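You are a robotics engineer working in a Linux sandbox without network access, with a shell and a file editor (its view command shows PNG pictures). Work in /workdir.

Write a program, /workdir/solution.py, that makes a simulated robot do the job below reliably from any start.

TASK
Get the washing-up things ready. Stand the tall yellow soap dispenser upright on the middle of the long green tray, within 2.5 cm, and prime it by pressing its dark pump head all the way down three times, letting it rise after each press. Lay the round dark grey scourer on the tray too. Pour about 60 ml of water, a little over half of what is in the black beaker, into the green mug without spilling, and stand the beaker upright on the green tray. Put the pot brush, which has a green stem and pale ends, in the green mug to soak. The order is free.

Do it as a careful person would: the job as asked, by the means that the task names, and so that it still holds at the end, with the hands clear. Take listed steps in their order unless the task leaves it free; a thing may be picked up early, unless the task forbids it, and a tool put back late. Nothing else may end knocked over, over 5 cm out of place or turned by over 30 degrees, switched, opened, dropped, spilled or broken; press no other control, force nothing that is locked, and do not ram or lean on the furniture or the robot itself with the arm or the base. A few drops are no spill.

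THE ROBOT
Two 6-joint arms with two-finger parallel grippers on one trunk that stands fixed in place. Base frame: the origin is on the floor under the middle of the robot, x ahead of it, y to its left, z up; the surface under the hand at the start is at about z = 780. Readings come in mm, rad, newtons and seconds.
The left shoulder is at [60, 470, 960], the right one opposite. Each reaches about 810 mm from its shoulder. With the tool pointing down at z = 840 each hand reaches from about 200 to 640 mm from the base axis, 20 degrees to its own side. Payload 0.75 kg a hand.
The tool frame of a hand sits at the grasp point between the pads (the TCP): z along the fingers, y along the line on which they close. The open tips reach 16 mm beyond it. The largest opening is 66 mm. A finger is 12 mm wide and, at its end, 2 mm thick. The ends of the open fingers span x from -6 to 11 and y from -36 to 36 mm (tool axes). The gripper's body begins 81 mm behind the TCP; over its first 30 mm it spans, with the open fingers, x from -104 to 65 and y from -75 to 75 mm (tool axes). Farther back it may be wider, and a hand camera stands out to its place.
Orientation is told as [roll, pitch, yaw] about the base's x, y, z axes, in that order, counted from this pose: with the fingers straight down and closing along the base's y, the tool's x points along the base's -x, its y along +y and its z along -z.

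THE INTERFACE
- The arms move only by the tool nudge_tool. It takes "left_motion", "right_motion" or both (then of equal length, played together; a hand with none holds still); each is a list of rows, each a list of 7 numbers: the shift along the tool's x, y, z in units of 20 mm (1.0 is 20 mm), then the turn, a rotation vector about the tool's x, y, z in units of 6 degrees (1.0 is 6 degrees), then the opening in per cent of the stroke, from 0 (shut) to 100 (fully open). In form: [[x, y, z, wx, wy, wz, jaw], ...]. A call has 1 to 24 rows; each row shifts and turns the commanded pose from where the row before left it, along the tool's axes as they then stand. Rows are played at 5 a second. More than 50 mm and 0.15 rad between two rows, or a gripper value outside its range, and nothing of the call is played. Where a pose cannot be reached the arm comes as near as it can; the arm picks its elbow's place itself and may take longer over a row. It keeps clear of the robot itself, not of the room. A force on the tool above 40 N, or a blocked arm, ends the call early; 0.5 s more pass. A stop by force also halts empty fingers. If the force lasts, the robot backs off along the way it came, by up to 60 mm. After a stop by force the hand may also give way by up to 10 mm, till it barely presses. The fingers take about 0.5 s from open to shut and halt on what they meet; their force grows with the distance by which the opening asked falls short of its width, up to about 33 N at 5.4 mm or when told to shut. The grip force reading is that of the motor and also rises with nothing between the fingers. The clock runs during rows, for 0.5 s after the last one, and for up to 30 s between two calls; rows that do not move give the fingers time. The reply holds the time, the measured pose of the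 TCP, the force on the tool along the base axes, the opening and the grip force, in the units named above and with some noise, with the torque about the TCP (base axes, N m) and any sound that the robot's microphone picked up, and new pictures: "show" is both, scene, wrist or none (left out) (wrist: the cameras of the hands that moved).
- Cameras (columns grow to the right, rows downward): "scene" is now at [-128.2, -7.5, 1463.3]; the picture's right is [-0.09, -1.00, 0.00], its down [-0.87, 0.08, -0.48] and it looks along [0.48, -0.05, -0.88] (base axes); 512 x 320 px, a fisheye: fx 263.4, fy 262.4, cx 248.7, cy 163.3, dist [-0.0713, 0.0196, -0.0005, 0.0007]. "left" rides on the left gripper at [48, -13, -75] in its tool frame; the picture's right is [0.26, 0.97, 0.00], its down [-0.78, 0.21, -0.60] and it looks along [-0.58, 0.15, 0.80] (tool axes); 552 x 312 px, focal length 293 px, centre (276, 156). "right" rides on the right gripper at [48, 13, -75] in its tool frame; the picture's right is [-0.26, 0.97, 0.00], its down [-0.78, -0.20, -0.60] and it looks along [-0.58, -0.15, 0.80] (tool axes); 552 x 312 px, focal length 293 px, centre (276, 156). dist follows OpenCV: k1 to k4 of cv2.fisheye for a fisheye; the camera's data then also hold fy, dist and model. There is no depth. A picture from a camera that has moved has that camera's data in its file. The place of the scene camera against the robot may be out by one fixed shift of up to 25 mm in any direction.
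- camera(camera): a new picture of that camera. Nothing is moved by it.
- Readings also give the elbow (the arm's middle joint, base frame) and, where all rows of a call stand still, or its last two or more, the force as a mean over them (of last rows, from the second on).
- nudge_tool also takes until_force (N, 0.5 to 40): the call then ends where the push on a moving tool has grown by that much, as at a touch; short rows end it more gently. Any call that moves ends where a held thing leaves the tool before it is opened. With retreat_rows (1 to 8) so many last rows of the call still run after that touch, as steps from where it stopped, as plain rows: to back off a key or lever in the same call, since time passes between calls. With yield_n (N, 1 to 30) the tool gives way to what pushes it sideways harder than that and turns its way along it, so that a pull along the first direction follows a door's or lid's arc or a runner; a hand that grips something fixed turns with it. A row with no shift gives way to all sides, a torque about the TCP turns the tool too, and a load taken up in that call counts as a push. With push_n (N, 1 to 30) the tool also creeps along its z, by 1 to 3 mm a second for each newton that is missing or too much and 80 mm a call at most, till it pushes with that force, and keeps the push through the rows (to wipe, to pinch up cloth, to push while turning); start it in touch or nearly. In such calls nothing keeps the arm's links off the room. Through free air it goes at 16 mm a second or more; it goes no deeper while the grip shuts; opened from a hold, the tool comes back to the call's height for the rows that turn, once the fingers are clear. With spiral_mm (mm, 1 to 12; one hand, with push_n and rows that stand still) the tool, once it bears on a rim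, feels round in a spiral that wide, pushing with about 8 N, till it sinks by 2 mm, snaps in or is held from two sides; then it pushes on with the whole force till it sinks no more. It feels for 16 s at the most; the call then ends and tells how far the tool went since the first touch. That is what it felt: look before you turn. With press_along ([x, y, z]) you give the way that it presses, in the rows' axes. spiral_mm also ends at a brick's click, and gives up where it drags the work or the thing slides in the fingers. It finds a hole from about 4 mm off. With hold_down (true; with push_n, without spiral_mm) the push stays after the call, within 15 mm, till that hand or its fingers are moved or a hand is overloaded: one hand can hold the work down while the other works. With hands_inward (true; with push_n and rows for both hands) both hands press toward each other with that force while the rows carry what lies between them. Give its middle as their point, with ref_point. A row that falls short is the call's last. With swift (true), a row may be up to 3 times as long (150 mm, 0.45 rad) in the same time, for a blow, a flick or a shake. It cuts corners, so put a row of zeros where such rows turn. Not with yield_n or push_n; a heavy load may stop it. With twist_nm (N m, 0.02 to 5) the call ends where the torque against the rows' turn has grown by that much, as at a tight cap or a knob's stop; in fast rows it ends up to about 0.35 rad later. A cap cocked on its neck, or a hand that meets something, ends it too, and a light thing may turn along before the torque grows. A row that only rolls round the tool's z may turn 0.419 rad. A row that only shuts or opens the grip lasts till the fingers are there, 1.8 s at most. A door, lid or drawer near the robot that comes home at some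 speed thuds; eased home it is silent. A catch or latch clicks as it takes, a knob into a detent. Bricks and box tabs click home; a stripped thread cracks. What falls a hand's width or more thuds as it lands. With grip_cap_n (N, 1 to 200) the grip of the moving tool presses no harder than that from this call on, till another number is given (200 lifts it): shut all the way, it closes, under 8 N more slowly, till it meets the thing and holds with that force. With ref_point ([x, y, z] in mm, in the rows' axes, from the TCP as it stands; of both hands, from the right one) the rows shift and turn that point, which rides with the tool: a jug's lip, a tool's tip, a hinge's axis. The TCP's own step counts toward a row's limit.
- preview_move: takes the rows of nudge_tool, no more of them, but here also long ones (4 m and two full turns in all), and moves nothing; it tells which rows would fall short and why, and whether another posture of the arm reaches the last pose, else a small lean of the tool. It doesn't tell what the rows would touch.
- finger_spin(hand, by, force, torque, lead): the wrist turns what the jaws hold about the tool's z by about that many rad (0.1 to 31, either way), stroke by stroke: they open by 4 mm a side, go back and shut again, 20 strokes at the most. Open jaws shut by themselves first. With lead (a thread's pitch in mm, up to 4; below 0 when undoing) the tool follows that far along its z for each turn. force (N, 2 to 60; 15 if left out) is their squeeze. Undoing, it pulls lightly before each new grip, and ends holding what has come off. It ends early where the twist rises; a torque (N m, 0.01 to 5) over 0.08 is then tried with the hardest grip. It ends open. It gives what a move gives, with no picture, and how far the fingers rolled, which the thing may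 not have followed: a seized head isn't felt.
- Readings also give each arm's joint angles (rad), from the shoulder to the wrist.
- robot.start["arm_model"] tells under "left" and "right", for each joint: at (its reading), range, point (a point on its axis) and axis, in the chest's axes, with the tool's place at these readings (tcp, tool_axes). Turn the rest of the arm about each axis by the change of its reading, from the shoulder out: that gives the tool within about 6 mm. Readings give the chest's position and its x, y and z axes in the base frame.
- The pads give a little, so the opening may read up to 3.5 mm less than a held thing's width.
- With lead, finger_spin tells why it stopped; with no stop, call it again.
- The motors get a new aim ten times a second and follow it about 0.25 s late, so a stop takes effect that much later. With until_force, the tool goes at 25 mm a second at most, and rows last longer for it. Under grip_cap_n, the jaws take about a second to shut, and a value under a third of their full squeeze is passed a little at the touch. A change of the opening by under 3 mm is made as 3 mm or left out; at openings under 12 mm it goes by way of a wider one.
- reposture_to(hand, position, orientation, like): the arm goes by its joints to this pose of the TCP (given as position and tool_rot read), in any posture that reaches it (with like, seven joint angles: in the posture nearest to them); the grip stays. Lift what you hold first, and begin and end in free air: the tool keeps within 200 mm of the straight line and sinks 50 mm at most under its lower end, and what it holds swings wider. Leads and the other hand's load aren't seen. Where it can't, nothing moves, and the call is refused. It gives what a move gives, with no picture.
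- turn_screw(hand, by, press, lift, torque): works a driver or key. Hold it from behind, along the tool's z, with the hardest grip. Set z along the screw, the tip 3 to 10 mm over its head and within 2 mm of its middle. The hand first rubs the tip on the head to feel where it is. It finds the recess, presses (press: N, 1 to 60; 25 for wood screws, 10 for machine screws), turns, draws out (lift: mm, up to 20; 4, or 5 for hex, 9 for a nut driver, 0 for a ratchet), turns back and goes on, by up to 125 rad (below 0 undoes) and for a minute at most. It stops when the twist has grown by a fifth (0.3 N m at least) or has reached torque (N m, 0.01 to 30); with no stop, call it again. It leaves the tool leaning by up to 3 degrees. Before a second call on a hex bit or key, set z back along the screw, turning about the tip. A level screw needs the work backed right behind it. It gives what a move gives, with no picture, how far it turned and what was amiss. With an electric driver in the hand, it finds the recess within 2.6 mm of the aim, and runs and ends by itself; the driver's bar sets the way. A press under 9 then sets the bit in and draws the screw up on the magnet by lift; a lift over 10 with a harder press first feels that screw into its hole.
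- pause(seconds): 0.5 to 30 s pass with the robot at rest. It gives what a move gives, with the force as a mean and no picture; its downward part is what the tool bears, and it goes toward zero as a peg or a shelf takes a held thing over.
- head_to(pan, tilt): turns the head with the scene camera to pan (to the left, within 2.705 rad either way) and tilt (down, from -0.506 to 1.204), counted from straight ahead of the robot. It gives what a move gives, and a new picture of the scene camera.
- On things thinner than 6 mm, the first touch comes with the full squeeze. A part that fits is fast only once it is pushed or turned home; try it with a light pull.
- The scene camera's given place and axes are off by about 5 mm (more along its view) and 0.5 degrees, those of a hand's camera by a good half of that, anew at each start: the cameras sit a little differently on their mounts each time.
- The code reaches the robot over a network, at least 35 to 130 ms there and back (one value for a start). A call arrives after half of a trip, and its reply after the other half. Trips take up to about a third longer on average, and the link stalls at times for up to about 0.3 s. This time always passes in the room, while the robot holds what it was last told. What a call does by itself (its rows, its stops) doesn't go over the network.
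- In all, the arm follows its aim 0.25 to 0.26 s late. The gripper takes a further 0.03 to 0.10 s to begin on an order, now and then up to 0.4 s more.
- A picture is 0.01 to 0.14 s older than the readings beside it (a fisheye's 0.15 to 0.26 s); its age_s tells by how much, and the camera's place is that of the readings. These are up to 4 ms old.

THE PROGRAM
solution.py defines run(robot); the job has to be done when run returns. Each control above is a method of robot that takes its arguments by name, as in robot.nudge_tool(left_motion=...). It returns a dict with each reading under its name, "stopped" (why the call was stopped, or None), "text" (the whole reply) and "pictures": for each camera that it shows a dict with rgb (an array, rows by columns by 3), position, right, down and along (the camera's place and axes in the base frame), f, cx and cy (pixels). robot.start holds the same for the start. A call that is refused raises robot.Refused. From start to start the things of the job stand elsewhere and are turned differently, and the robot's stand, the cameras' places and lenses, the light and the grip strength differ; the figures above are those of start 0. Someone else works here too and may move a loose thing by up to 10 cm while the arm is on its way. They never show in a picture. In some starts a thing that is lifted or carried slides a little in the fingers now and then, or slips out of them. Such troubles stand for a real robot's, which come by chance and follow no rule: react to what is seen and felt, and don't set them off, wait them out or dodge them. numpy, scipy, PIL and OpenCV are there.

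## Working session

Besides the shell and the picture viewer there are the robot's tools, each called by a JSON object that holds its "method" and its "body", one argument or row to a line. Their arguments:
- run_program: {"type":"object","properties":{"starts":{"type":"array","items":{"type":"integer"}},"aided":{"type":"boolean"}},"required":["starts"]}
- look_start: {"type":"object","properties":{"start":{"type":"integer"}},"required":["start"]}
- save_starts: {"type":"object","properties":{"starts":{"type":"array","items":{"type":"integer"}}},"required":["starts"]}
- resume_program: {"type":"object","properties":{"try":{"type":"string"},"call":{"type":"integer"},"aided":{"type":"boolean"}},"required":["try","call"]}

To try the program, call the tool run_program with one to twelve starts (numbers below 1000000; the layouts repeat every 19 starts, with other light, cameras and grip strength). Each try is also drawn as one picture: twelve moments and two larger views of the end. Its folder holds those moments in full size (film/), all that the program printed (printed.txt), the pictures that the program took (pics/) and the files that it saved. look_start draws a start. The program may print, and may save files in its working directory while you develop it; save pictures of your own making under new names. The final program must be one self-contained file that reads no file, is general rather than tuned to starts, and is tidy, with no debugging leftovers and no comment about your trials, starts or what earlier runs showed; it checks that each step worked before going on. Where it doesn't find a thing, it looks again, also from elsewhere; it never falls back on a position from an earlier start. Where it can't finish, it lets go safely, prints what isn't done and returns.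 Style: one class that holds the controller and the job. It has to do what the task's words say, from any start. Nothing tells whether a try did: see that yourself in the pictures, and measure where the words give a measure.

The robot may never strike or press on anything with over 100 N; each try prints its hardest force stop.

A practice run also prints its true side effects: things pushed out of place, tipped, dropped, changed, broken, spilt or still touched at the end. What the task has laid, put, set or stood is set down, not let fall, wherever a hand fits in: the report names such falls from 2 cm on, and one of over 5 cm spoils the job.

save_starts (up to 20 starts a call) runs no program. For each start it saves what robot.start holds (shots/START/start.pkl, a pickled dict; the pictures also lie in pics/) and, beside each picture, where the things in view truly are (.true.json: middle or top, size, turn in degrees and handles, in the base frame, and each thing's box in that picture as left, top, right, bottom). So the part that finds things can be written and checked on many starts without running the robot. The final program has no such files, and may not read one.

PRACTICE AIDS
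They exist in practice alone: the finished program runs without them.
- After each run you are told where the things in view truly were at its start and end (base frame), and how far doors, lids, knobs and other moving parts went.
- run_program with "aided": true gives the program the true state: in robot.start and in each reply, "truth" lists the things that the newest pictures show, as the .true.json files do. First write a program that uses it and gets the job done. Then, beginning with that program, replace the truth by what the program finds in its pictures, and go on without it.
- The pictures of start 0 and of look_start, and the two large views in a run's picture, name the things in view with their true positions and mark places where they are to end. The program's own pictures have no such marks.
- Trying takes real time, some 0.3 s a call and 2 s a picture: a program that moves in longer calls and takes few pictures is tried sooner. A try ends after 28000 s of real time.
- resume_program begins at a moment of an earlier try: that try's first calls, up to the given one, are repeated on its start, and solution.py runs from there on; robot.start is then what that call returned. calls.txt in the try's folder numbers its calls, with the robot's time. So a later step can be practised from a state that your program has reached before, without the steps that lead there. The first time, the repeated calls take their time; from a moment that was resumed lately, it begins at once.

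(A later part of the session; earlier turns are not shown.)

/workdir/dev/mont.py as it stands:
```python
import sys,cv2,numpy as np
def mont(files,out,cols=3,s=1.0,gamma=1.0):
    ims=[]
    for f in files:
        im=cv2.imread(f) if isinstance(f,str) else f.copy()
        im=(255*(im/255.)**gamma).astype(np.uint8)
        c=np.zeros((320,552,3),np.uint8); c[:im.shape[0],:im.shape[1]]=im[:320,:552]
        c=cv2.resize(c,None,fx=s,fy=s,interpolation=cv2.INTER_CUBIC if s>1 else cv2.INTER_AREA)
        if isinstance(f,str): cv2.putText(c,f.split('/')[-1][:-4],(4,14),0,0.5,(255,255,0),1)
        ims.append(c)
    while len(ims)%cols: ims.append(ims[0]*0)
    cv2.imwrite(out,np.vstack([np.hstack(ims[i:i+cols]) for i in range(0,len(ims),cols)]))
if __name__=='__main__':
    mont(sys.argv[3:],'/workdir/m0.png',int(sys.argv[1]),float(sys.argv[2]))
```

```bash
cd /workdir; cat src/p7_job.py; cat dev/hlog.py dev/gtest.py dev/build.sh
```

```text
    # Handling

    def check_hold(self, hand):
        """Make sure that the fingers still hold what they held, and as they held it."""
        name = self.held_by(hand)
        if not name or -4 < self.readings[hand + "_width"] - self.arms[hand].width < 0.9:
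            return
        thing, self.arms[hand].width = self.things[name], self.readings[hand + "_width"]
        if self.arms[hand].width < 4:
            self.settle(name, self.stance(name), 40)
            thing.dropped = thing.doubtful = True
            raise Setback(f"the {name} has slipped from the fingers")
        thing.grip = thing.grip @ shift(0, 0, -SLIDE)
        raise Setback(f"the {name} has slid in the fingers")

    def travel(self, hand, goal):
        """Go to a posture by the safest route."""
        if not any(self.glide(hand, self.route(hand, goal), 18 if self.held_by(hand) else 32) for _ in range(3)):
            raise Setback(f"the {hand} arm is held up")

    def park(self, hand):
        if np.abs(self.joints(hand) - self.rest_joints(hand)).max() > 0.15:
            self.travel(hand, self.rest_joints(hand))
        if self.arms[hand].jaw < 100:
            self.set_jaw(hand, OPENING)

    def inspect(self, hands, point, distance):
        """Look at a point with the hand that has the better view of it."""
        (cost, joints), hand = min(((self.viewpoint(hand, point, distance), hand) for hand in hands),
                                   key=lambda choice: choice[0][0])
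        if cost > HOPELESS:
            raise Setback("there is no place to look from")
        self.travel(hand, joints)
        return self.look(hand)

    def middle_of(self, name):
        return place_of(self.stance(name)) + [0, 0, HEIGHT[name] / 2]

    def examine(self, hand, name, distance):
        """Take a close look at a thing, which has to be there."""
        view = self.inspect([hand], self.middle_of(name), distance)
        if name not in view.seen:
            self.things[name].doubtful = True
            raise Setback(f"the {name} is not where it seemed to be")
        return view

    def confirm(self, name, busy):
        """See where a thing is now, if need be with the hand that is not busy."""
        if name not in self.look("scene").seen:
            seen = self.inspect([OTHER[busy]], self.middle_of(name), 380).seen
            self.park(OTHER[busy])
            if name not in seen:
                raise Setback(f"the {name} is not to be seen")

    def aim(self, plan):
        """The planned grasp, corrected by what the hand's camera shows now."""
        seen = plan.name in self.look(plan.hand).seen
        moved = place_of(self.stance(plan.name)) - plan.origin
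        if not seen or np.linalg.norm(moved) > 15:
            raise Setback(f"the {plan.name} is no longer where it was")
        return shift(moved) @ plan.grasp

    def pick_up(self, plan):
        """Take hold of a thing and lift it."""
        hand, name, arm, manner = plan.hand, plan.name, self.arms[plan.hand], GRASPS[plan.name]
        self.travel(hand, plan.ready)
        self.look("scene")
        self.home_in(hand, self.aim(plan) @ shift(0, 0, min(manner.short, 0) - 34), 1.5)
        grasp = self.aim(plan)
        arm.release, arm.bare_trim = OPENING, arm.trim
        self.move_to(hand, grasp, 7)
        if self.miss(hand, grasp) > 8 or abs(self.set_jaw(hand, 0) - manner.width) > 6:
            raise Setback(f"the {name} is not between the fingers")
        arm.width, arm.release = self.readings[hand + "_width"], manner.release
        grip = np.linalg.inv(self.tool(hand)) @ self.stance(name)
        if name == "fallen brush":
            name, grip = self.rename(name, "brush"), grip @ LYING @ turn(Z, np.pi / 2)
        off_centre = transform(grip, np.array([[0, 0, manner.height]]))[0, Y]
        self.things[name].hand, self.things[name].grip = hand, shift(0, -off_centre, 0) @ grip
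        self.home_in(hand, shift(0, 0, CARRY_HEIGHT) @ self.tool(hand), 8)
        self.look("scene")

    def hold_of(self, hand):
        """The tool's pose on what it holds, in a frame at the foot whose x is the tool's azimuth."""
        hold = np.linalg.inv(self.things[self.held_by(hand)].grip)
        return turn(Z, np.arctan2(hold[X, Y], hold[Y, Y])) @ hold

    def hover(self, hand, base, stops_for):
        """Carry what is held to the best of some stops, again if it or the base has moved: (stops, option)."""
        thing = self.things[self.held_by(hand)]
        for _ in range(4):
            stops, before, grip = stops_for(), place_of(self.stance(base)), thing.grip
            cost, _, option = self.choose([stops], self.joints(hand))
            if cost > HOPELESS:
                raise Setback(f"the {hand} hand cannot get to the {base}")
            self.travel(hand, stops.joints[0, option, 0])
            self.confirm(base, hand)
            if np.linalg.norm(place_of(self.stance(base)) - before) < 8 and thing.grip is grip:
                return stops, option
        raise Setback(f"the {base} does not stay in its place")

    def put_down(self, hand, goal):
        """Carry what is held to goal() and stand it there."""
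        name = self.held_by(hand)
        stops, option = self.hover(hand, "mug" if name == "brush" else "tray", lambda: self.stops_at(
            hand, name, self.hold_of(hand)[None], goal(), self.layout()))
        above, standing = stops.poses[0, option, :2]
        correction = shift(goal() - place_of(standing @ self.things[name].grip))
        self.home_in(hand, correction @ above, GRASPS[name].leeway)
        self.move_to(hand, shift(0, 0, 28) @ correction @ standing, 8)
        self.lower(hand)

    def lower(self, hand):
        """Lower what is held till it stands, and let go."""
        name = self.held_by(hand)
        commands, stalls = [self.arms[hand].command], 0
        for _, lag, went in self.sink(hand, 4, place_of(self.stance(name))[Z] - TABLE + SLIDE + 28):
            commands.append(self.arms[hand].command)
            stalls = stalls + 1 if went < 1.6 else 0
            due = place_of(self.stance(name))[Z] < self.table_top() + FLOOR + 7
            if stalls >= 2 and lag > (8 if due else 26):
                break
        else:
            self.check_hold(hand)
            raise Setback(f"the {name} has not come to stand")
        self.send(hand, [commands[-stalls - 1]])
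        self.settle(name, self.stance(name), 4)
        self.things[name].dropped = False
        self.let_go(hand)

    def let_go(self, hand):
        """Open the fingers, and draw them back from what they are around."""
        arm = self.arms[hand]
        self.set_jaw(hand, arm.release)
        arm.release, arm.trim = None, arm.bare_trim
        self.move_to(hand, self.tool(hand) @ shift(0, 0, -STAND_OFF), 9)

    def set_aside(self, hand):
        """Stand what is held on the table: right where it is if there is room, else on a free spot."""
        name, layout = self.held_by(hand), self.layout()
        stance = self.stance(name)
        below = np.r_[place_of(stance)[:2], self.table_top()]
        lowered = self.solve(hand, shift(below - place_of(stance)) @ self.tool(hand))
        if (stance[Z, Z] > 0.99 and self.has_room(name, layout, below[None], 40)[0]
                and not np.isnan(lowered).any() and self.risk(hand, lowered, layout) < 6):
            return self.lower(hand)
        spots = self.free_spots(name, layout)
        costs = [self.choose([self.stops_at(hand, name, self.hold_of(hand)[None], spot, layout)], self.joints(hand))[0]
                 + np.linalg.norm(spot - below) / 200 for spot in spots]
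        self.put_down(hand, lambda: spots[np.argmin(costs)])

    def pour(self, hand, in_beaker):
        """Tip the held beaker over the mug, briskly so that the water does not cling, and right it again."""
        stops, option = self.hover(hand, "mug", lambda: self.stops_to_pour(hand, self.hold_of(hand)[None], self.layout()))
        mug, heading = place_of(self.stance("mug")), stops.headings[option]
        hold, grip = turn(Z, -stops.sides[option]) @ self.hold_of(hand), self.things["beaker"].grip
        upright = beside(mug, heading, HEIGHT["mug"]) @ hold
        low = brim_tilt(in_beaker) - 9 * DEG
        high = brim_tilt(in_beaker - PORTION + self.in_mug) + POUR_LEAD
        down, up = np.arange(high, low, -POUR_RATES[0])[::-1], np.r_[np.arange(high, low, -POUR_RATES[1]), low]
        self.move_to(hand, upright, 12, free=True)
        try:
            self.home_in(hand, pouring(mug, heading, low, POUR_GAP) @ hold, 2.5)
            self.look("scene")
            if np.linalg.norm(place_of(self.stance("mug")) - mug) > 10 or self.things["beaker"].grip is not grip:
                raise Setback("the beaker's lip is not over the mug")
            path = self.follow(hand, pouring(mug, heading, np.r_[down, up], POUR_GAP + np.r_[0 * down, 6 * (up < high)]) @ hold)
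            commands = self.commands_for(hand, self.joints(hand), path)
            if not self.in_reach(hand, commands):
                raise Setback("the pour is out of reach")
            self.pours, self.in_mug, self.gauged = self.pours + 1, PORTION, False
            self.send(hand, commands, swift=True)
        finally:
            self.move_to(hand, upright, 12)

    def bring(self, plan, goal):
        """Move a thing to goal(), and pour from it on the way if that is the plan."""
        hand, name = plan.hand, plan.name
        if name not in BRUSHES:
            self.inspect([hand], goal() + [0, 0, 30], 360)
        if name in BRUSHES or plan.pour:
            self.examine(hand, "mug", 320)
        view = self.examine(hand, name, 270)
        in_beaker = self.water_in(view, name) if plan.pour else 0
        plan = self.plan_move(name, goal(), self.layout(), plan.pour, [hand])
        if plan.cost > HOPELESS or in_beaker is None:
            raise Setback(f"the {name} cannot be taken as planned")
        self.pick_up(plan)
        if plan.pour:
            self.pour(hand, in_beaker)
        self.put_down(hand, goal)

    def deliver(self, plan, goal):
        """Bring a thing to goal(), or first to a handier spot on the table if the direct move is a poor one."""
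        if plan.cost > max(RELAY_COST):
            cost, first, spot = self.plan_relay(plan.name, goal(), self.layout(), plan.pour)
            if cost < plan.cost:
                return self.bring(first, lambda: spot)
        self.bring(plan, goal)

    def press(self, hand, touch):
        """Press the pump head down till it stops, and let it rise."""
        self.home_in(hand, shift(0, 0, 14) @ touch, 2.5)
        height, bottomed = place_of(self.tool(hand) - touch)[Z], False
        for sunk, lag, went in self.sink(hand, 8, 120):
            bottomed = lag > 40 and went < 1.2
            if bottomed or sunk - height > PUMP_TRAVEL + 14:
                break
        depth = place_of(touch - self.tool(hand))[Z]
        self.move_to(hand, shift(0, 0, 28) @ touch, 8)
        if not bottomed or depth < PUMP_TRAVEL / 2:
            raise Setback("the pump head has not gone down")
        self.presses += 1

    def prime(self):
        hand = self.plan_press(self.layout()).hand
        self.examine(hand, "dispenser", 330)
        plan = self.plan_press(self.layout(), [hand])
        if plan.cost > HOPELESS:
            raise Setback("the pump head is out of reach")
        self.set_jaw(hand, 0)
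        self.travel(hand, plan.ready)
        self.confirm("dispenser", hand)
        moved = place_of(self.stance("dispenser")) - plan.origin
        if np.linalg.norm(moved) > 10:
            raise Setback("the dispenser is no longer where it was")
        while self.presses < PRESSES:
            self.press(hand, shift(moved) @ plan.touch)

    # The job

    def must_pour(self):
        return self.in_mug < PORTION - 12 and self.pours < 3

    def in_place(self, name):
        base = "mug" if name == "brush" else "tray"
        if not {name, base} <= set(self.known()) or self.things[name].dropped or name == "fallen brush":
            return False
        point = place_of(self.stance(name))
        if name == "dispenser":
            return np.linalg.norm((point - place_of(self.stance(base)))[:2]) < 18
        return self.rests_on(base, point, 8 if name == "brush" else 24)

    def undone(self):
        jobs = [f"the {name} is not in its place" for name in self.things if name in GRASPS and not self.in_place(name)]
        if abs(self.in_mug - PORTION) > 12:
            jobs.append(f"the mug holds about {self.in_mug:.0f} ml")
        if self.presses < PRESSES:
            jobs.append(f"the pump has been pressed {self.presses} times")
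        return jobs

    def seek(self, name):
        """Look for a thing with the hands' cameras: where it was, and then all over the table."""
        thing = self.things[name]
        points = [self.middle_of(name)] * thing.found + [np.array([440, y, TABLE]) for y in (0, 200, -200, 380, -400)]
        for number, point in enumerate(points):
            view = self.inspect(HANDS, point, 450 if number else 330)
            self.park(view.camera)
            if any(self.things[seen] is thing for seen in view.seen):
                return
            thing.doubtful = thing.found
        self.failures[name] += 2

    def take_stock(self):
        """With both arms out of the way, see where everything is and how much water the mug holds."""
        seen = self.look("scene").seen
        for name in list(self.things):
            if name in self.things and name not in seen and self.failures[name] < MOST_FAILURES:
                self.seek(name)
        if not self.gauged and "mug" in self.known():
            view = self.inspect(HANDS, self.middle_of("mug"), 240)
            self.park(view.camera)
            water = self.water_in(view, "mug")
            self.in_mug, self.gauged = self.in_mug if water is None else water, True

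    def next_step(self):
        """Do the next piece of the job; tell whether there was one."""
        layout, known = self.layout(), self.known()
        wanted = [name for name in self.things if name in GRASPS and self.failures[name] < MOST_FAILURES
                  and (not self.in_place(name) or name == "beaker" and self.must_pour())]
        watered = not self.must_pour() or "beaker" in known or "beaker" not in wanted
        todo = frozenset(name for name in wanted if {name, "tray"} <= set(known) and (name not in BRUSHES or watered)
                         and ("mug" in known or name not in BRUSHES and (name != "beaker" or not self.must_pour())))
        if todo:
            taken = [side for side in (1, -1) for name in ("beaker", "scourer") if self.in_place(name)
                     and np.linalg.norm(place_of(layout[name]) - self.goal_of(name, layout, side)) < TRAY_END]
            (_, plan), side = min(((self.plan_order(todo, layout, side, {}), side) for side in taken[:1] or (1, -1)),
                                  key=lambda choice: choice[0][0])
            self.task = plan.name
            self.deliver(plan, lambda: self.goal_of(plan.name, self.layout(), side))
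        elif self.presses < PRESSES and self.in_place("dispenser") and self.failures["pump"] < MOST_FAILURES:
            self.task = "pump"
            self.prime()
        else:
            return bool(wanted) and max(self.failures["tray"], self.failures["mug"]) < MOST_FAILURES
        return True

    def clear_hands(self):
        """Stand down whatever is held, and bring both arms to rest."""
        for hand in HANDS:
            if self.held_by(hand):
                self.set_aside(hand)
            elif self.arms[hand].release:
                self.let_go(hand)
        for hand in HANDS:
            self.park(hand)

    def get_ready(self):
        """Rest the arms, turn the head to the table, and let all three cameras see it."""
        for hand in HANDS:
            self.wake(hand)
        self.readings = self.robot.head_to(pan=0.0, tilt=HEAD_TILT)
        self.look("scene")
        self.ready = True
        for hand in HANDS:
            self.sight_fingers(hand)
        for hand in HANDS:
            self.inspect([hand], np.array([460, 70 * SIDE[hand], TABLE + 20]), 470)
            self.park(hand)

    def give_up(self):
        """Leave off safely: lower what is still held where it is, and draw the arms back."""
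        for hand in HANDS if self.ready else ():
            with contextlib.suppress(Setback, self.robot.Refused):
                if self.held_by(hand):
                    self.lower(hand)
                elif self.arms[hand].release:
                    self.let_go(hand)
                self.park(hand)

    def run(self):
        for _ in range(MOST_ROUNDS):
            try:
                if not self.ready:
                    self.get_ready()
                self.clear_hands()
                self.take_stock()
                if not self.next_step():
                    break
            except (Setback, self.robot.Refused) as setback:
                self.failures[self.task] += 1
                print(f"Trying again: {setback}.")
        else:
            self.give_up()
        print("Not done: " + "; ".join(self.undone()) + "." if self.undone() else "All is done.")


def run(robot):
    WashingUp(robot).run()


# ---- development wrapper (logs, pictures); not part of the final program
import pickle, time, traceback, os
np.set_printoptions(precision=1, suppress=True, linewidth=220)
TN={'soap dispenser':'dispenser','sponge tray':'tray','tea mug':'mug','beaker':'beaker','pot brush':'brush','steel scourer':'scourer','soap pump':'pump'}
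class Spy:
    def __init__(s,robot): s.r=robot; s.start=robot.start; s.Refused=robot.Refused; s.calls=[]; s.truth={}; s.n=0; s.see(robot.start)
    def see(s,rep):
        for t in rep.get('truth',[]):
            if t['name'] in TN: s.truth[TN[t['name']]]=t
    def __getattr__(s,k):
        def f(**kw):
            rep=getattr(s.r,k)(**kw); s.n+=1; s.see(rep); s.last=rep
            s.calls.append((k,kw,{a:b for a,b in rep.items() if a not in('pictures',)}))
            if rep.get('stopped') or any('out of reach' in a for a in rep): LOG('  STOP',rep.get('stopped'),[a for a in rep if 'out of reach' in a]); NOTE.append(f"stop@{s.n}:{str(rep.get('stopped'))[:12]}")
            snd=[l for l in rep.get('text','').split('\n') if 'sound' in l or 'heard' in l]
            if snd: LOG('  SOUND',snd); NOTE.append(f'sound@{s.n}')
            watch(rep)
            return rep
        return f
PREV={}
def watch(rep):
    w=W[0]
    if w is None: return
    keep=w.readings
    if 'left_position' in rep: w.readings=rep
    for t in rep.get('truth',[]):
        n=TN.get(t['name'])
        if n=='brush' and n not in w.things: n='fallen brush'
        if n not in w.things: continue
        h=w.things[n].hand; c=np.array(t['centre'],float); tilt=t.get('tilt',0)
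        if h: c=transform(np.linalg.inv(w.tool(h)),c[None])[0] if 0 else c-transform(w.stance(n),np.array([[0,0,HEIGHT[n]/2]]))[0]; tilt=tilt-np.arccos(min(w.stance(n)[2,2],1))/DEG
        p=PREV.get(n)
        if h and p and p[0]!=h: p=PREV[n]=(h,p[1]-transform(w.stance(n),np.array([[0,0,HEIGHT[n]/2]]))[0]*[1,1,0]-[0,0,w.table_top()+w.things[n].lift+HEIGHT[n]/2],0)
        if p is None or p[0]!=h: PREV[n]=(h,c,tilt); continue
        if np.linalg.norm(c-p[1])>(7 if h else 3) or abs(tilt-p[2])>5:
            LOG('  TRUE',n,'in hand' if h else 'loose',c-p[1],'tilt',float(tilt),'w',rep.get(str(h)+'_width'),'z',float(t['centre'][2]-TABLE-HEIGHT[n]/2)); PREV[n]=(h,c,tilt)
            if np.linalg.norm(c-p[1])>9: NOTE.append(f"{'slid' if h else 'moved'}:{n[:3]}@{w.robot.n}:{np.linalg.norm(c-p[1]):.0f}")
    w.readings=keep
LINES=[]; NOTE=[]; W=[None]
def LOG(*a): LINES.append(f'{W[0].robot.n:3d} '+' '.join(f'{x:.1f}' if isinstance(x,float) else str(x) for x in a))
def tpos(t,n):
    c=np.array(t['centre'][:2],float); y=t['yaw']*DEG
    return c-15*np.array([np.cos(y),np.sin(y)])*(n=='mug')
def overlay(w,view):
    im=np.uint8(255*(view.rgb[...,::-1]/255)**.75).copy(); cam=w.camera_pose(view,w.state)
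    e=np.uint8(view.owner==len(PARTS)); im[(e-cv2.erode(e,None))>0]=(0,0,255)
    for n in w.things:
        if not w.things[n].found: continue
        for use in('find','turn'):
            for col,P,N,m in w.outline(view,cam,n,w.stance(n),use,70):
                u,d=project(view,cam,P)
                for p,v in zip(u,w.in_sight(view,n,u,d)):
                    if v: im[int(p[1]+.5),int(p[0]+.5)]=(255,255,0) if n in view.seen else (255,0,255)
    return im
class Dev(WashingUp):
    def look(s,camera):
        before={n:place_of(s.stance(n)) for n in s.standing()}
        v=super().look(camera); cam=s.camera_pose(v,s.state); T=s.robot.truth
        sc=' '.join('%s%s%.2f/%.1f'%(n[:3],' ' if n in v.seen else '!',*m) for n in s.standing() for m in [s.match(v,cam,n,s.stance(n))] if m[1]>.2)
        mv=[f'{n} {place_of(s.stance(n))-before[n]}' for n in before if n in s.things and np.linalg.norm(place_of(s.stance(n))-before[n])>9]
        err=''
        if all(n.split()[-1] in T and s.things[n].found for n in s.things):
            E={n:place_of(s.stance(n))[:2]-tpos(T[n.split()[-1]],n) for n in s.things}; m=np.median(list(E.values()),0); err=' | '+' '.join(f'{n[:3]}{e-m}' for n,e in E.items() if np.linalg.norm(e-m)>4 or s.things[n].hand)
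        LOG('look',camera,sc,err,*(['MOVED',mv] if mv else []))
        os.makedirs('ov',exist_ok=True); cv2.imwrite(f'ov/{s.robot.n:03d}_{camera}.jpg',overlay(s,v),[1,92])
        s.pics.append((s.robot.n,camera,s.robot.last,s.readings,s.state.copy(),s.doubt.copy(),{n:dict(vars(t)) for n,t in s.things.items()}))
        return v
    def sight_fingers(s,h):
        super().sight_fingers(h); LOG('seat',h,s.state[SLOT[h]][:3])
    def watch_grip(s,v,n):
        g=s.things[n].grip; a=s.stance(n); m=s.match(v,s.camera_pose(v,s.state),n,a); super().watch_grip(v,n)
        LOG('  grip',n,'%.2f/%.1f'%m,*([] if s.things[n].grip is g else ['CHANGED',place_of(s.stance(n)-a),to_vector(np.linalg.inv(a)@s.stance(n))[3:]/DEG]))
        if s.things[n].grip is not g: NOTE.append(f'regrip:{n[:3]}@{s.robot.n}')
    def water_in(s,v,n):
        r=super().water_in(v,n); LOG('water',n,r); NOTE.append(f'{n} {r and round(r,1)}ml'); return r
    def glide(s,hand,path,pace,free=True):
        r=super().glide(hand,path,pace,free); m=place_of(s.tool(hand)-s.pose_at(hand,np.atleast_2d(path)[-1]))
        LOG(' glide',hand[0],len(path),'at',place_of(s.tool(hand)).round(),'miss',m,'q',(s.joints(hand)/DEG).round(),'w',s.readings[hand+'_width']); return r
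    def sink(s,hand,step,reach):
        p=place_of(s.tool(hand)); o=[]
        try:
            for x in super().sink(hand,step,reach): o.append(round(float(x[2]),1)); yield x
        finally: LOG(' sink',o,'drift',place_of(s.tool(hand))-p,'z',float(place_of(s.stance(s.held_by(hand)))[2]-TABLE-s.state[SLOT['table']][0]) if s.held_by(hand) else '','F',s.readings[hand+'_force'])
    def set_jaw(s,hand,w):
        r=super().set_jaw(hand,w); LOG(' jaw',hand[0],w,r); return r
def dump(s,name):
    pickle.dump({k:v for k,v in vars(s).items() if k not in('robot','pics')},open(name,'wb'))
def restore(robot,name,cls=None):
    w=W[0]=(cls or Dev)(Spy(robot)); w.pics=[]; vars(w).update(pickle.load(open(name,'rb'))); return w
def finish(w):
    print(*NOTE,f'calls {w.robot.n} t {w.readings["t"]:.0f} cpu {time.process_time():.0f}')
    open('log.txt','w').write('\n'.join(LINES)+'\n'); pickle.dump((w.robot.calls,w.pics),open('log.pkl','wb'))
def wrap(k):
    def f(s,*a):
        if k in('pour','take_stock','put_down','pick_up'): os.makedirs('st',exist_ok=True); dump(s,f'st/{s.robot.n}_{k}.pkl')
        d=[(f'{x.name if hasattr(x,"name") else ""} {x.hand} cost {x.cost:.1f} dip {np.arcsin(-x.grasp[2,2])/DEG:.0f}' if isinstance(x,SimpleNamespace) else x) for x in a if isinstance(x,(str,float,SimpleNamespace))]
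        LOG(k.upper(),*d)
        if k=='bring': NOTE.append(a[0].name[:3]+a[0].hand[0].upper())
        try: return getattr(WashingUp,k)(s,*a)
        except Setback as e: LOG('SETBACK in',k,e); raise
    setattr(Dev,k,f)
for k in('bring','pick_up','put_down','pour','press','prime','seek','confirm','let_go','take_stock','set_aside','lower','examine'): wrap(k)
def run(robot):
    w=W[0]=Dev(Spy(robot)); w.pics=[]; t0=time.process_time()
    try: w.run()
    except Exception: LOG(traceback.format_exc()); print(traceback.format_exc()[-600:])
    finally:
        finish(w)
__name__='x'; exec(open('/workdir/dev/hshow.py').read())
import itertools
os.makedirs('/tmp/h',exist_ok=True)
for f in glob.glob('/tmp/h/*'): os.remove(f)
k=0
for (r,tag),grp in itertools.groupby(load(sys.argv[1:]),lambda x:x[:2]):
    grp=list(grp); hand,name=grp[0][2:4]; w=grp[-1][5]; views=[g[6] for g in grp]; t=grp[1][7][name]
    g0=w.things[name].grip; H={'dispenser':215}.get(name,HEIGHT[name])
    def err(g):
        s=w.tool(hand)@g; return f'centre err {transform(s,np.array([[0,0,H/2]]))[0]-t["centre"]} tilt {np.arccos(min(1,s[2,2]))/DEG:.0f}'
    print(r,tag,name,'true tilt',t['tilt'],'| before:',err(g0))
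    for sel in ([0],[1],[0,1],[1,2],[0,1,2]):
        if max(sel)>=len(views): continue
        t0=time.time(); g=w.grip_seen(hand,[views[i] for i in sel])
        print('   ',[views[i].camera for i in sel],'same' if g is None else err(g),'%.1fs'%(time.time()-t0))
    if g is not None: w.things[name].grip=g
    for v in views: cv2.imwrite(f'/tmp/h/{k:02d}_{r[:3]}_{tag}_{v.camera}.jpg',overlay(w,v),[1,92]); k+=1
#!/bin/bash
# build.sh [harness files...]  -> solution.py
cd /workdir; cat src/p*.py "$@" > solution.py; python -m py_compile solution.py && wc -l solution.py
```

```bash
cd /workdir; export OMP_NUM_THREADS=1 OPENBLAS_NUM_THREADS=1; cat dev/hshow.py dev/hheld.py dev/held.json; python dev/gtest.py 046_start23 047_start33 048_start22 049_start22; ls /tmp/h
```

```text
import pickle,sys,glob,os
exec(open('/workdir/solution.py').read())
class Fake:
    start={}; Refused=Exception
    def camera(s,camera): return s.rep
def load(runs):
    for r in runs:
        for tag,hand,name,cam,rep,st,truth in pickle.load(open(f'/workdir/runs/{r}/held.pkl','rb')):
            rb=Fake(); rb.rep=rep; w=WashingUp(rb); vars(w).update(st)
            v=w.take(cam); v.seen=[name]; yield r,tag,hand,name,cam,w,v,truth
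if __name__=='__main__':
    os.makedirs('/tmp/h',exist_ok=True)
    for f in glob.glob('/tmp/h/*'): os.remove(f)
    for i,(r,tag,hand,name,cam,w,v,truth) in enumerate(load(sys.argv[1:])):
        cv2.imwrite(f'/tmp/h/{i:02d}_{r[:3]}_{tag}_{cam}.jpg',overlay(w,v),[1,92])

# pictures of held things from all cameras
import json,copy
def shots(w,hand,tag,out):
    name=w.held_by(hand)
    def keep(cam):
        v=w.take(cam); out.append((tag,hand,name,cam,w.robot.last,pickle.loads(pickle.dumps({k:v for k,v in vars(w).items() if k not in('robot','pics','clear','blocked','room','cells')})),copy.deepcopy(w.robot.truth)))
    keep(hand); keep('scene')
    o=OTHER[hand]; cost,j=w.viewpoint(o,w.middle_of(name)-[0,0,HEIGHT[name]/4],380); LOG('viewcost',cost); w.travel(o,j); keep(o); w.park(o)
def run(robot):
    cfg=json.load(open('/workdir/dev/held.json')); w=restore(robot,cfg['state']); out=[]
    Dev.watch_grip=lambda *a:None
    try:
        hand=[h for h in HANDS if w.held_by(h)][0]; name=w.held_by(hand)
        if cfg.get('grip'): w.things[name].grip=pickle.load(open(cfg['grip'],'rb'))
        shots(w,hand,'lift',out)
        if cfg.get('hover'):
            goal=lambda:w.goal_of(name,w.layout(),cfg.get('side',1))
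            w.hover(hand,'mug' if name=='brush' else 'tray',lambda:w.stops_at(hand,name,w.hold_of(hand)[None],goal(),w.layout()))
            shots(w,hand,'hover',out)
    except Exception: print(traceback.format_exc()[-700:])
    pickle.dump(out,open('held.pkl','wb')); finish(w)
{"state":"/workdir/runs/041_start22/st/94_put_down.pkl"}
046_start23 lift dispenser true tilt 6 | before: centre err [12.8  1.9 21.1] tilt 0
    ['left'] centre err [10.8  1.6  6.4] tilt 3 0.1s
    ['scene'] centre err [ 12.6   1.8 -14.9] tilt 0 0.0s
    ['left', 'scene'] centre err [7.8 1.2 3.4] tilt 3 0.1s
    ['scene', 'right'] centre err [12.6  1.8 -8.9] tilt 0 0.1s
    ['left', 'scene', 'right'] centre err [13.8  2.   6.4] tilt 3 0.1s
046_start23 hover dispenser true tilt 6 | before: centre err [12.6 -2.9 18.3] tilt 1
    ['left'] centre err [15.3 -4.   6.2] tilt 1 0.1s
    ['scene'] centre err [ 12.4  -2.4 -20.7] tilt 1 0.0s
    ['left', 'scene'] centre err [10.7 -1.9  3.6] tilt 4 0.1s
    ['scene', 'right'] centre err [ 10.7  -1.7 -11.4] tilt 4 0.1s
    ['left', 'scene', 'right'] centre err [10.7 -1.9  3.6] tilt 4 0.1s
047_start33 lift brush true tilt 8 | before: centre err [-1.3 -1.5  3.8] tilt 0
    ['right'] same 0.1s
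    ['scene'] centre err [  0.5   2.2 -23.5] tilt 6 0.0s
    ['right', 'scene'] centre err [ 1.6  5.  -8.6] tilt 6 0.1s
    ['scene', 'left'] centre err [ 0.4  2.2 -8.5] tilt 6 0.1s
    ['right', 'scene', 'left'] centre err [ 1.3  4.1 -8.5] tilt 9 0.1s
047_start33 hover brush true tilt 8 | before: centre err [-2.4 -0.3  2.6] tilt 0
    ['right'] same 0.1s
    ['scene'] same 0.1s
    ['right', 'scene'] same 0.1s
    ['scene', 'left'] same 0.1s
    ['right', 'scene', 'left'] same 0.1s
048_start22 lift beaker true tilt 21 | before: centre err [-10.3  -4.5   2.8] tilt 1
    ['left'] same 0.0s
    ['scene'] same 0.0s
    ['left', 'scene'] same 0.1s
049_start22 lift dispenser true tilt 1 | before: centre err [ -8.2   3.4 -21.7] tilt 0
    ['left'] centre err [ 4.7 -5.  -3.8] tilt 3 0.1s
    ['scene'] same 0.0s
    ['left', 'scene'] centre err [-5.6  1.7 -3.7] tilt 0 0.1s
    ['scene', 'right'] centre err [-8.1  3.3 -6.7] tilt 0 0.1s
    ['left', 'scene', 'right'] centre err [-8.1  3.3 -6.7] tilt 0 0.1s
00_046_lift_left.jpg
01_046_lift_scene.jpg
02_046_lift_right.jpg
03_046_hover_left.jpg
04_046_hover_scene.jpg
05_046_hover_right.jpg
06_047_lift_right.jpg
07_047_lift_scene.jpg
08_047_lift_left.jpg
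09_047_hover_right.jpg
10_047_hover_scene.jpg
11_047_hover_left.jpg
12_048_lift_left.jpg
13_048_lift_scene.jpg
14_049_lift_left.jpg
15_049_lift_scene.jpg
16_049_lift_right.jpg
```

```bash
cd /workdir; rm -f m0.png; python dev/mont.py 3 1 /tmp/h/00* /tmp/h/01* /tmp/h/02* /tmp/h/09* /tmp/h/10* /tmp/h/11* /tmp/h/12* /tmp/h/13* /tmp/h/08*; ls -la m0.png
```

```text
-rw-r--r-- 1 agent agent 2519084 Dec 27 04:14 m0.png
```

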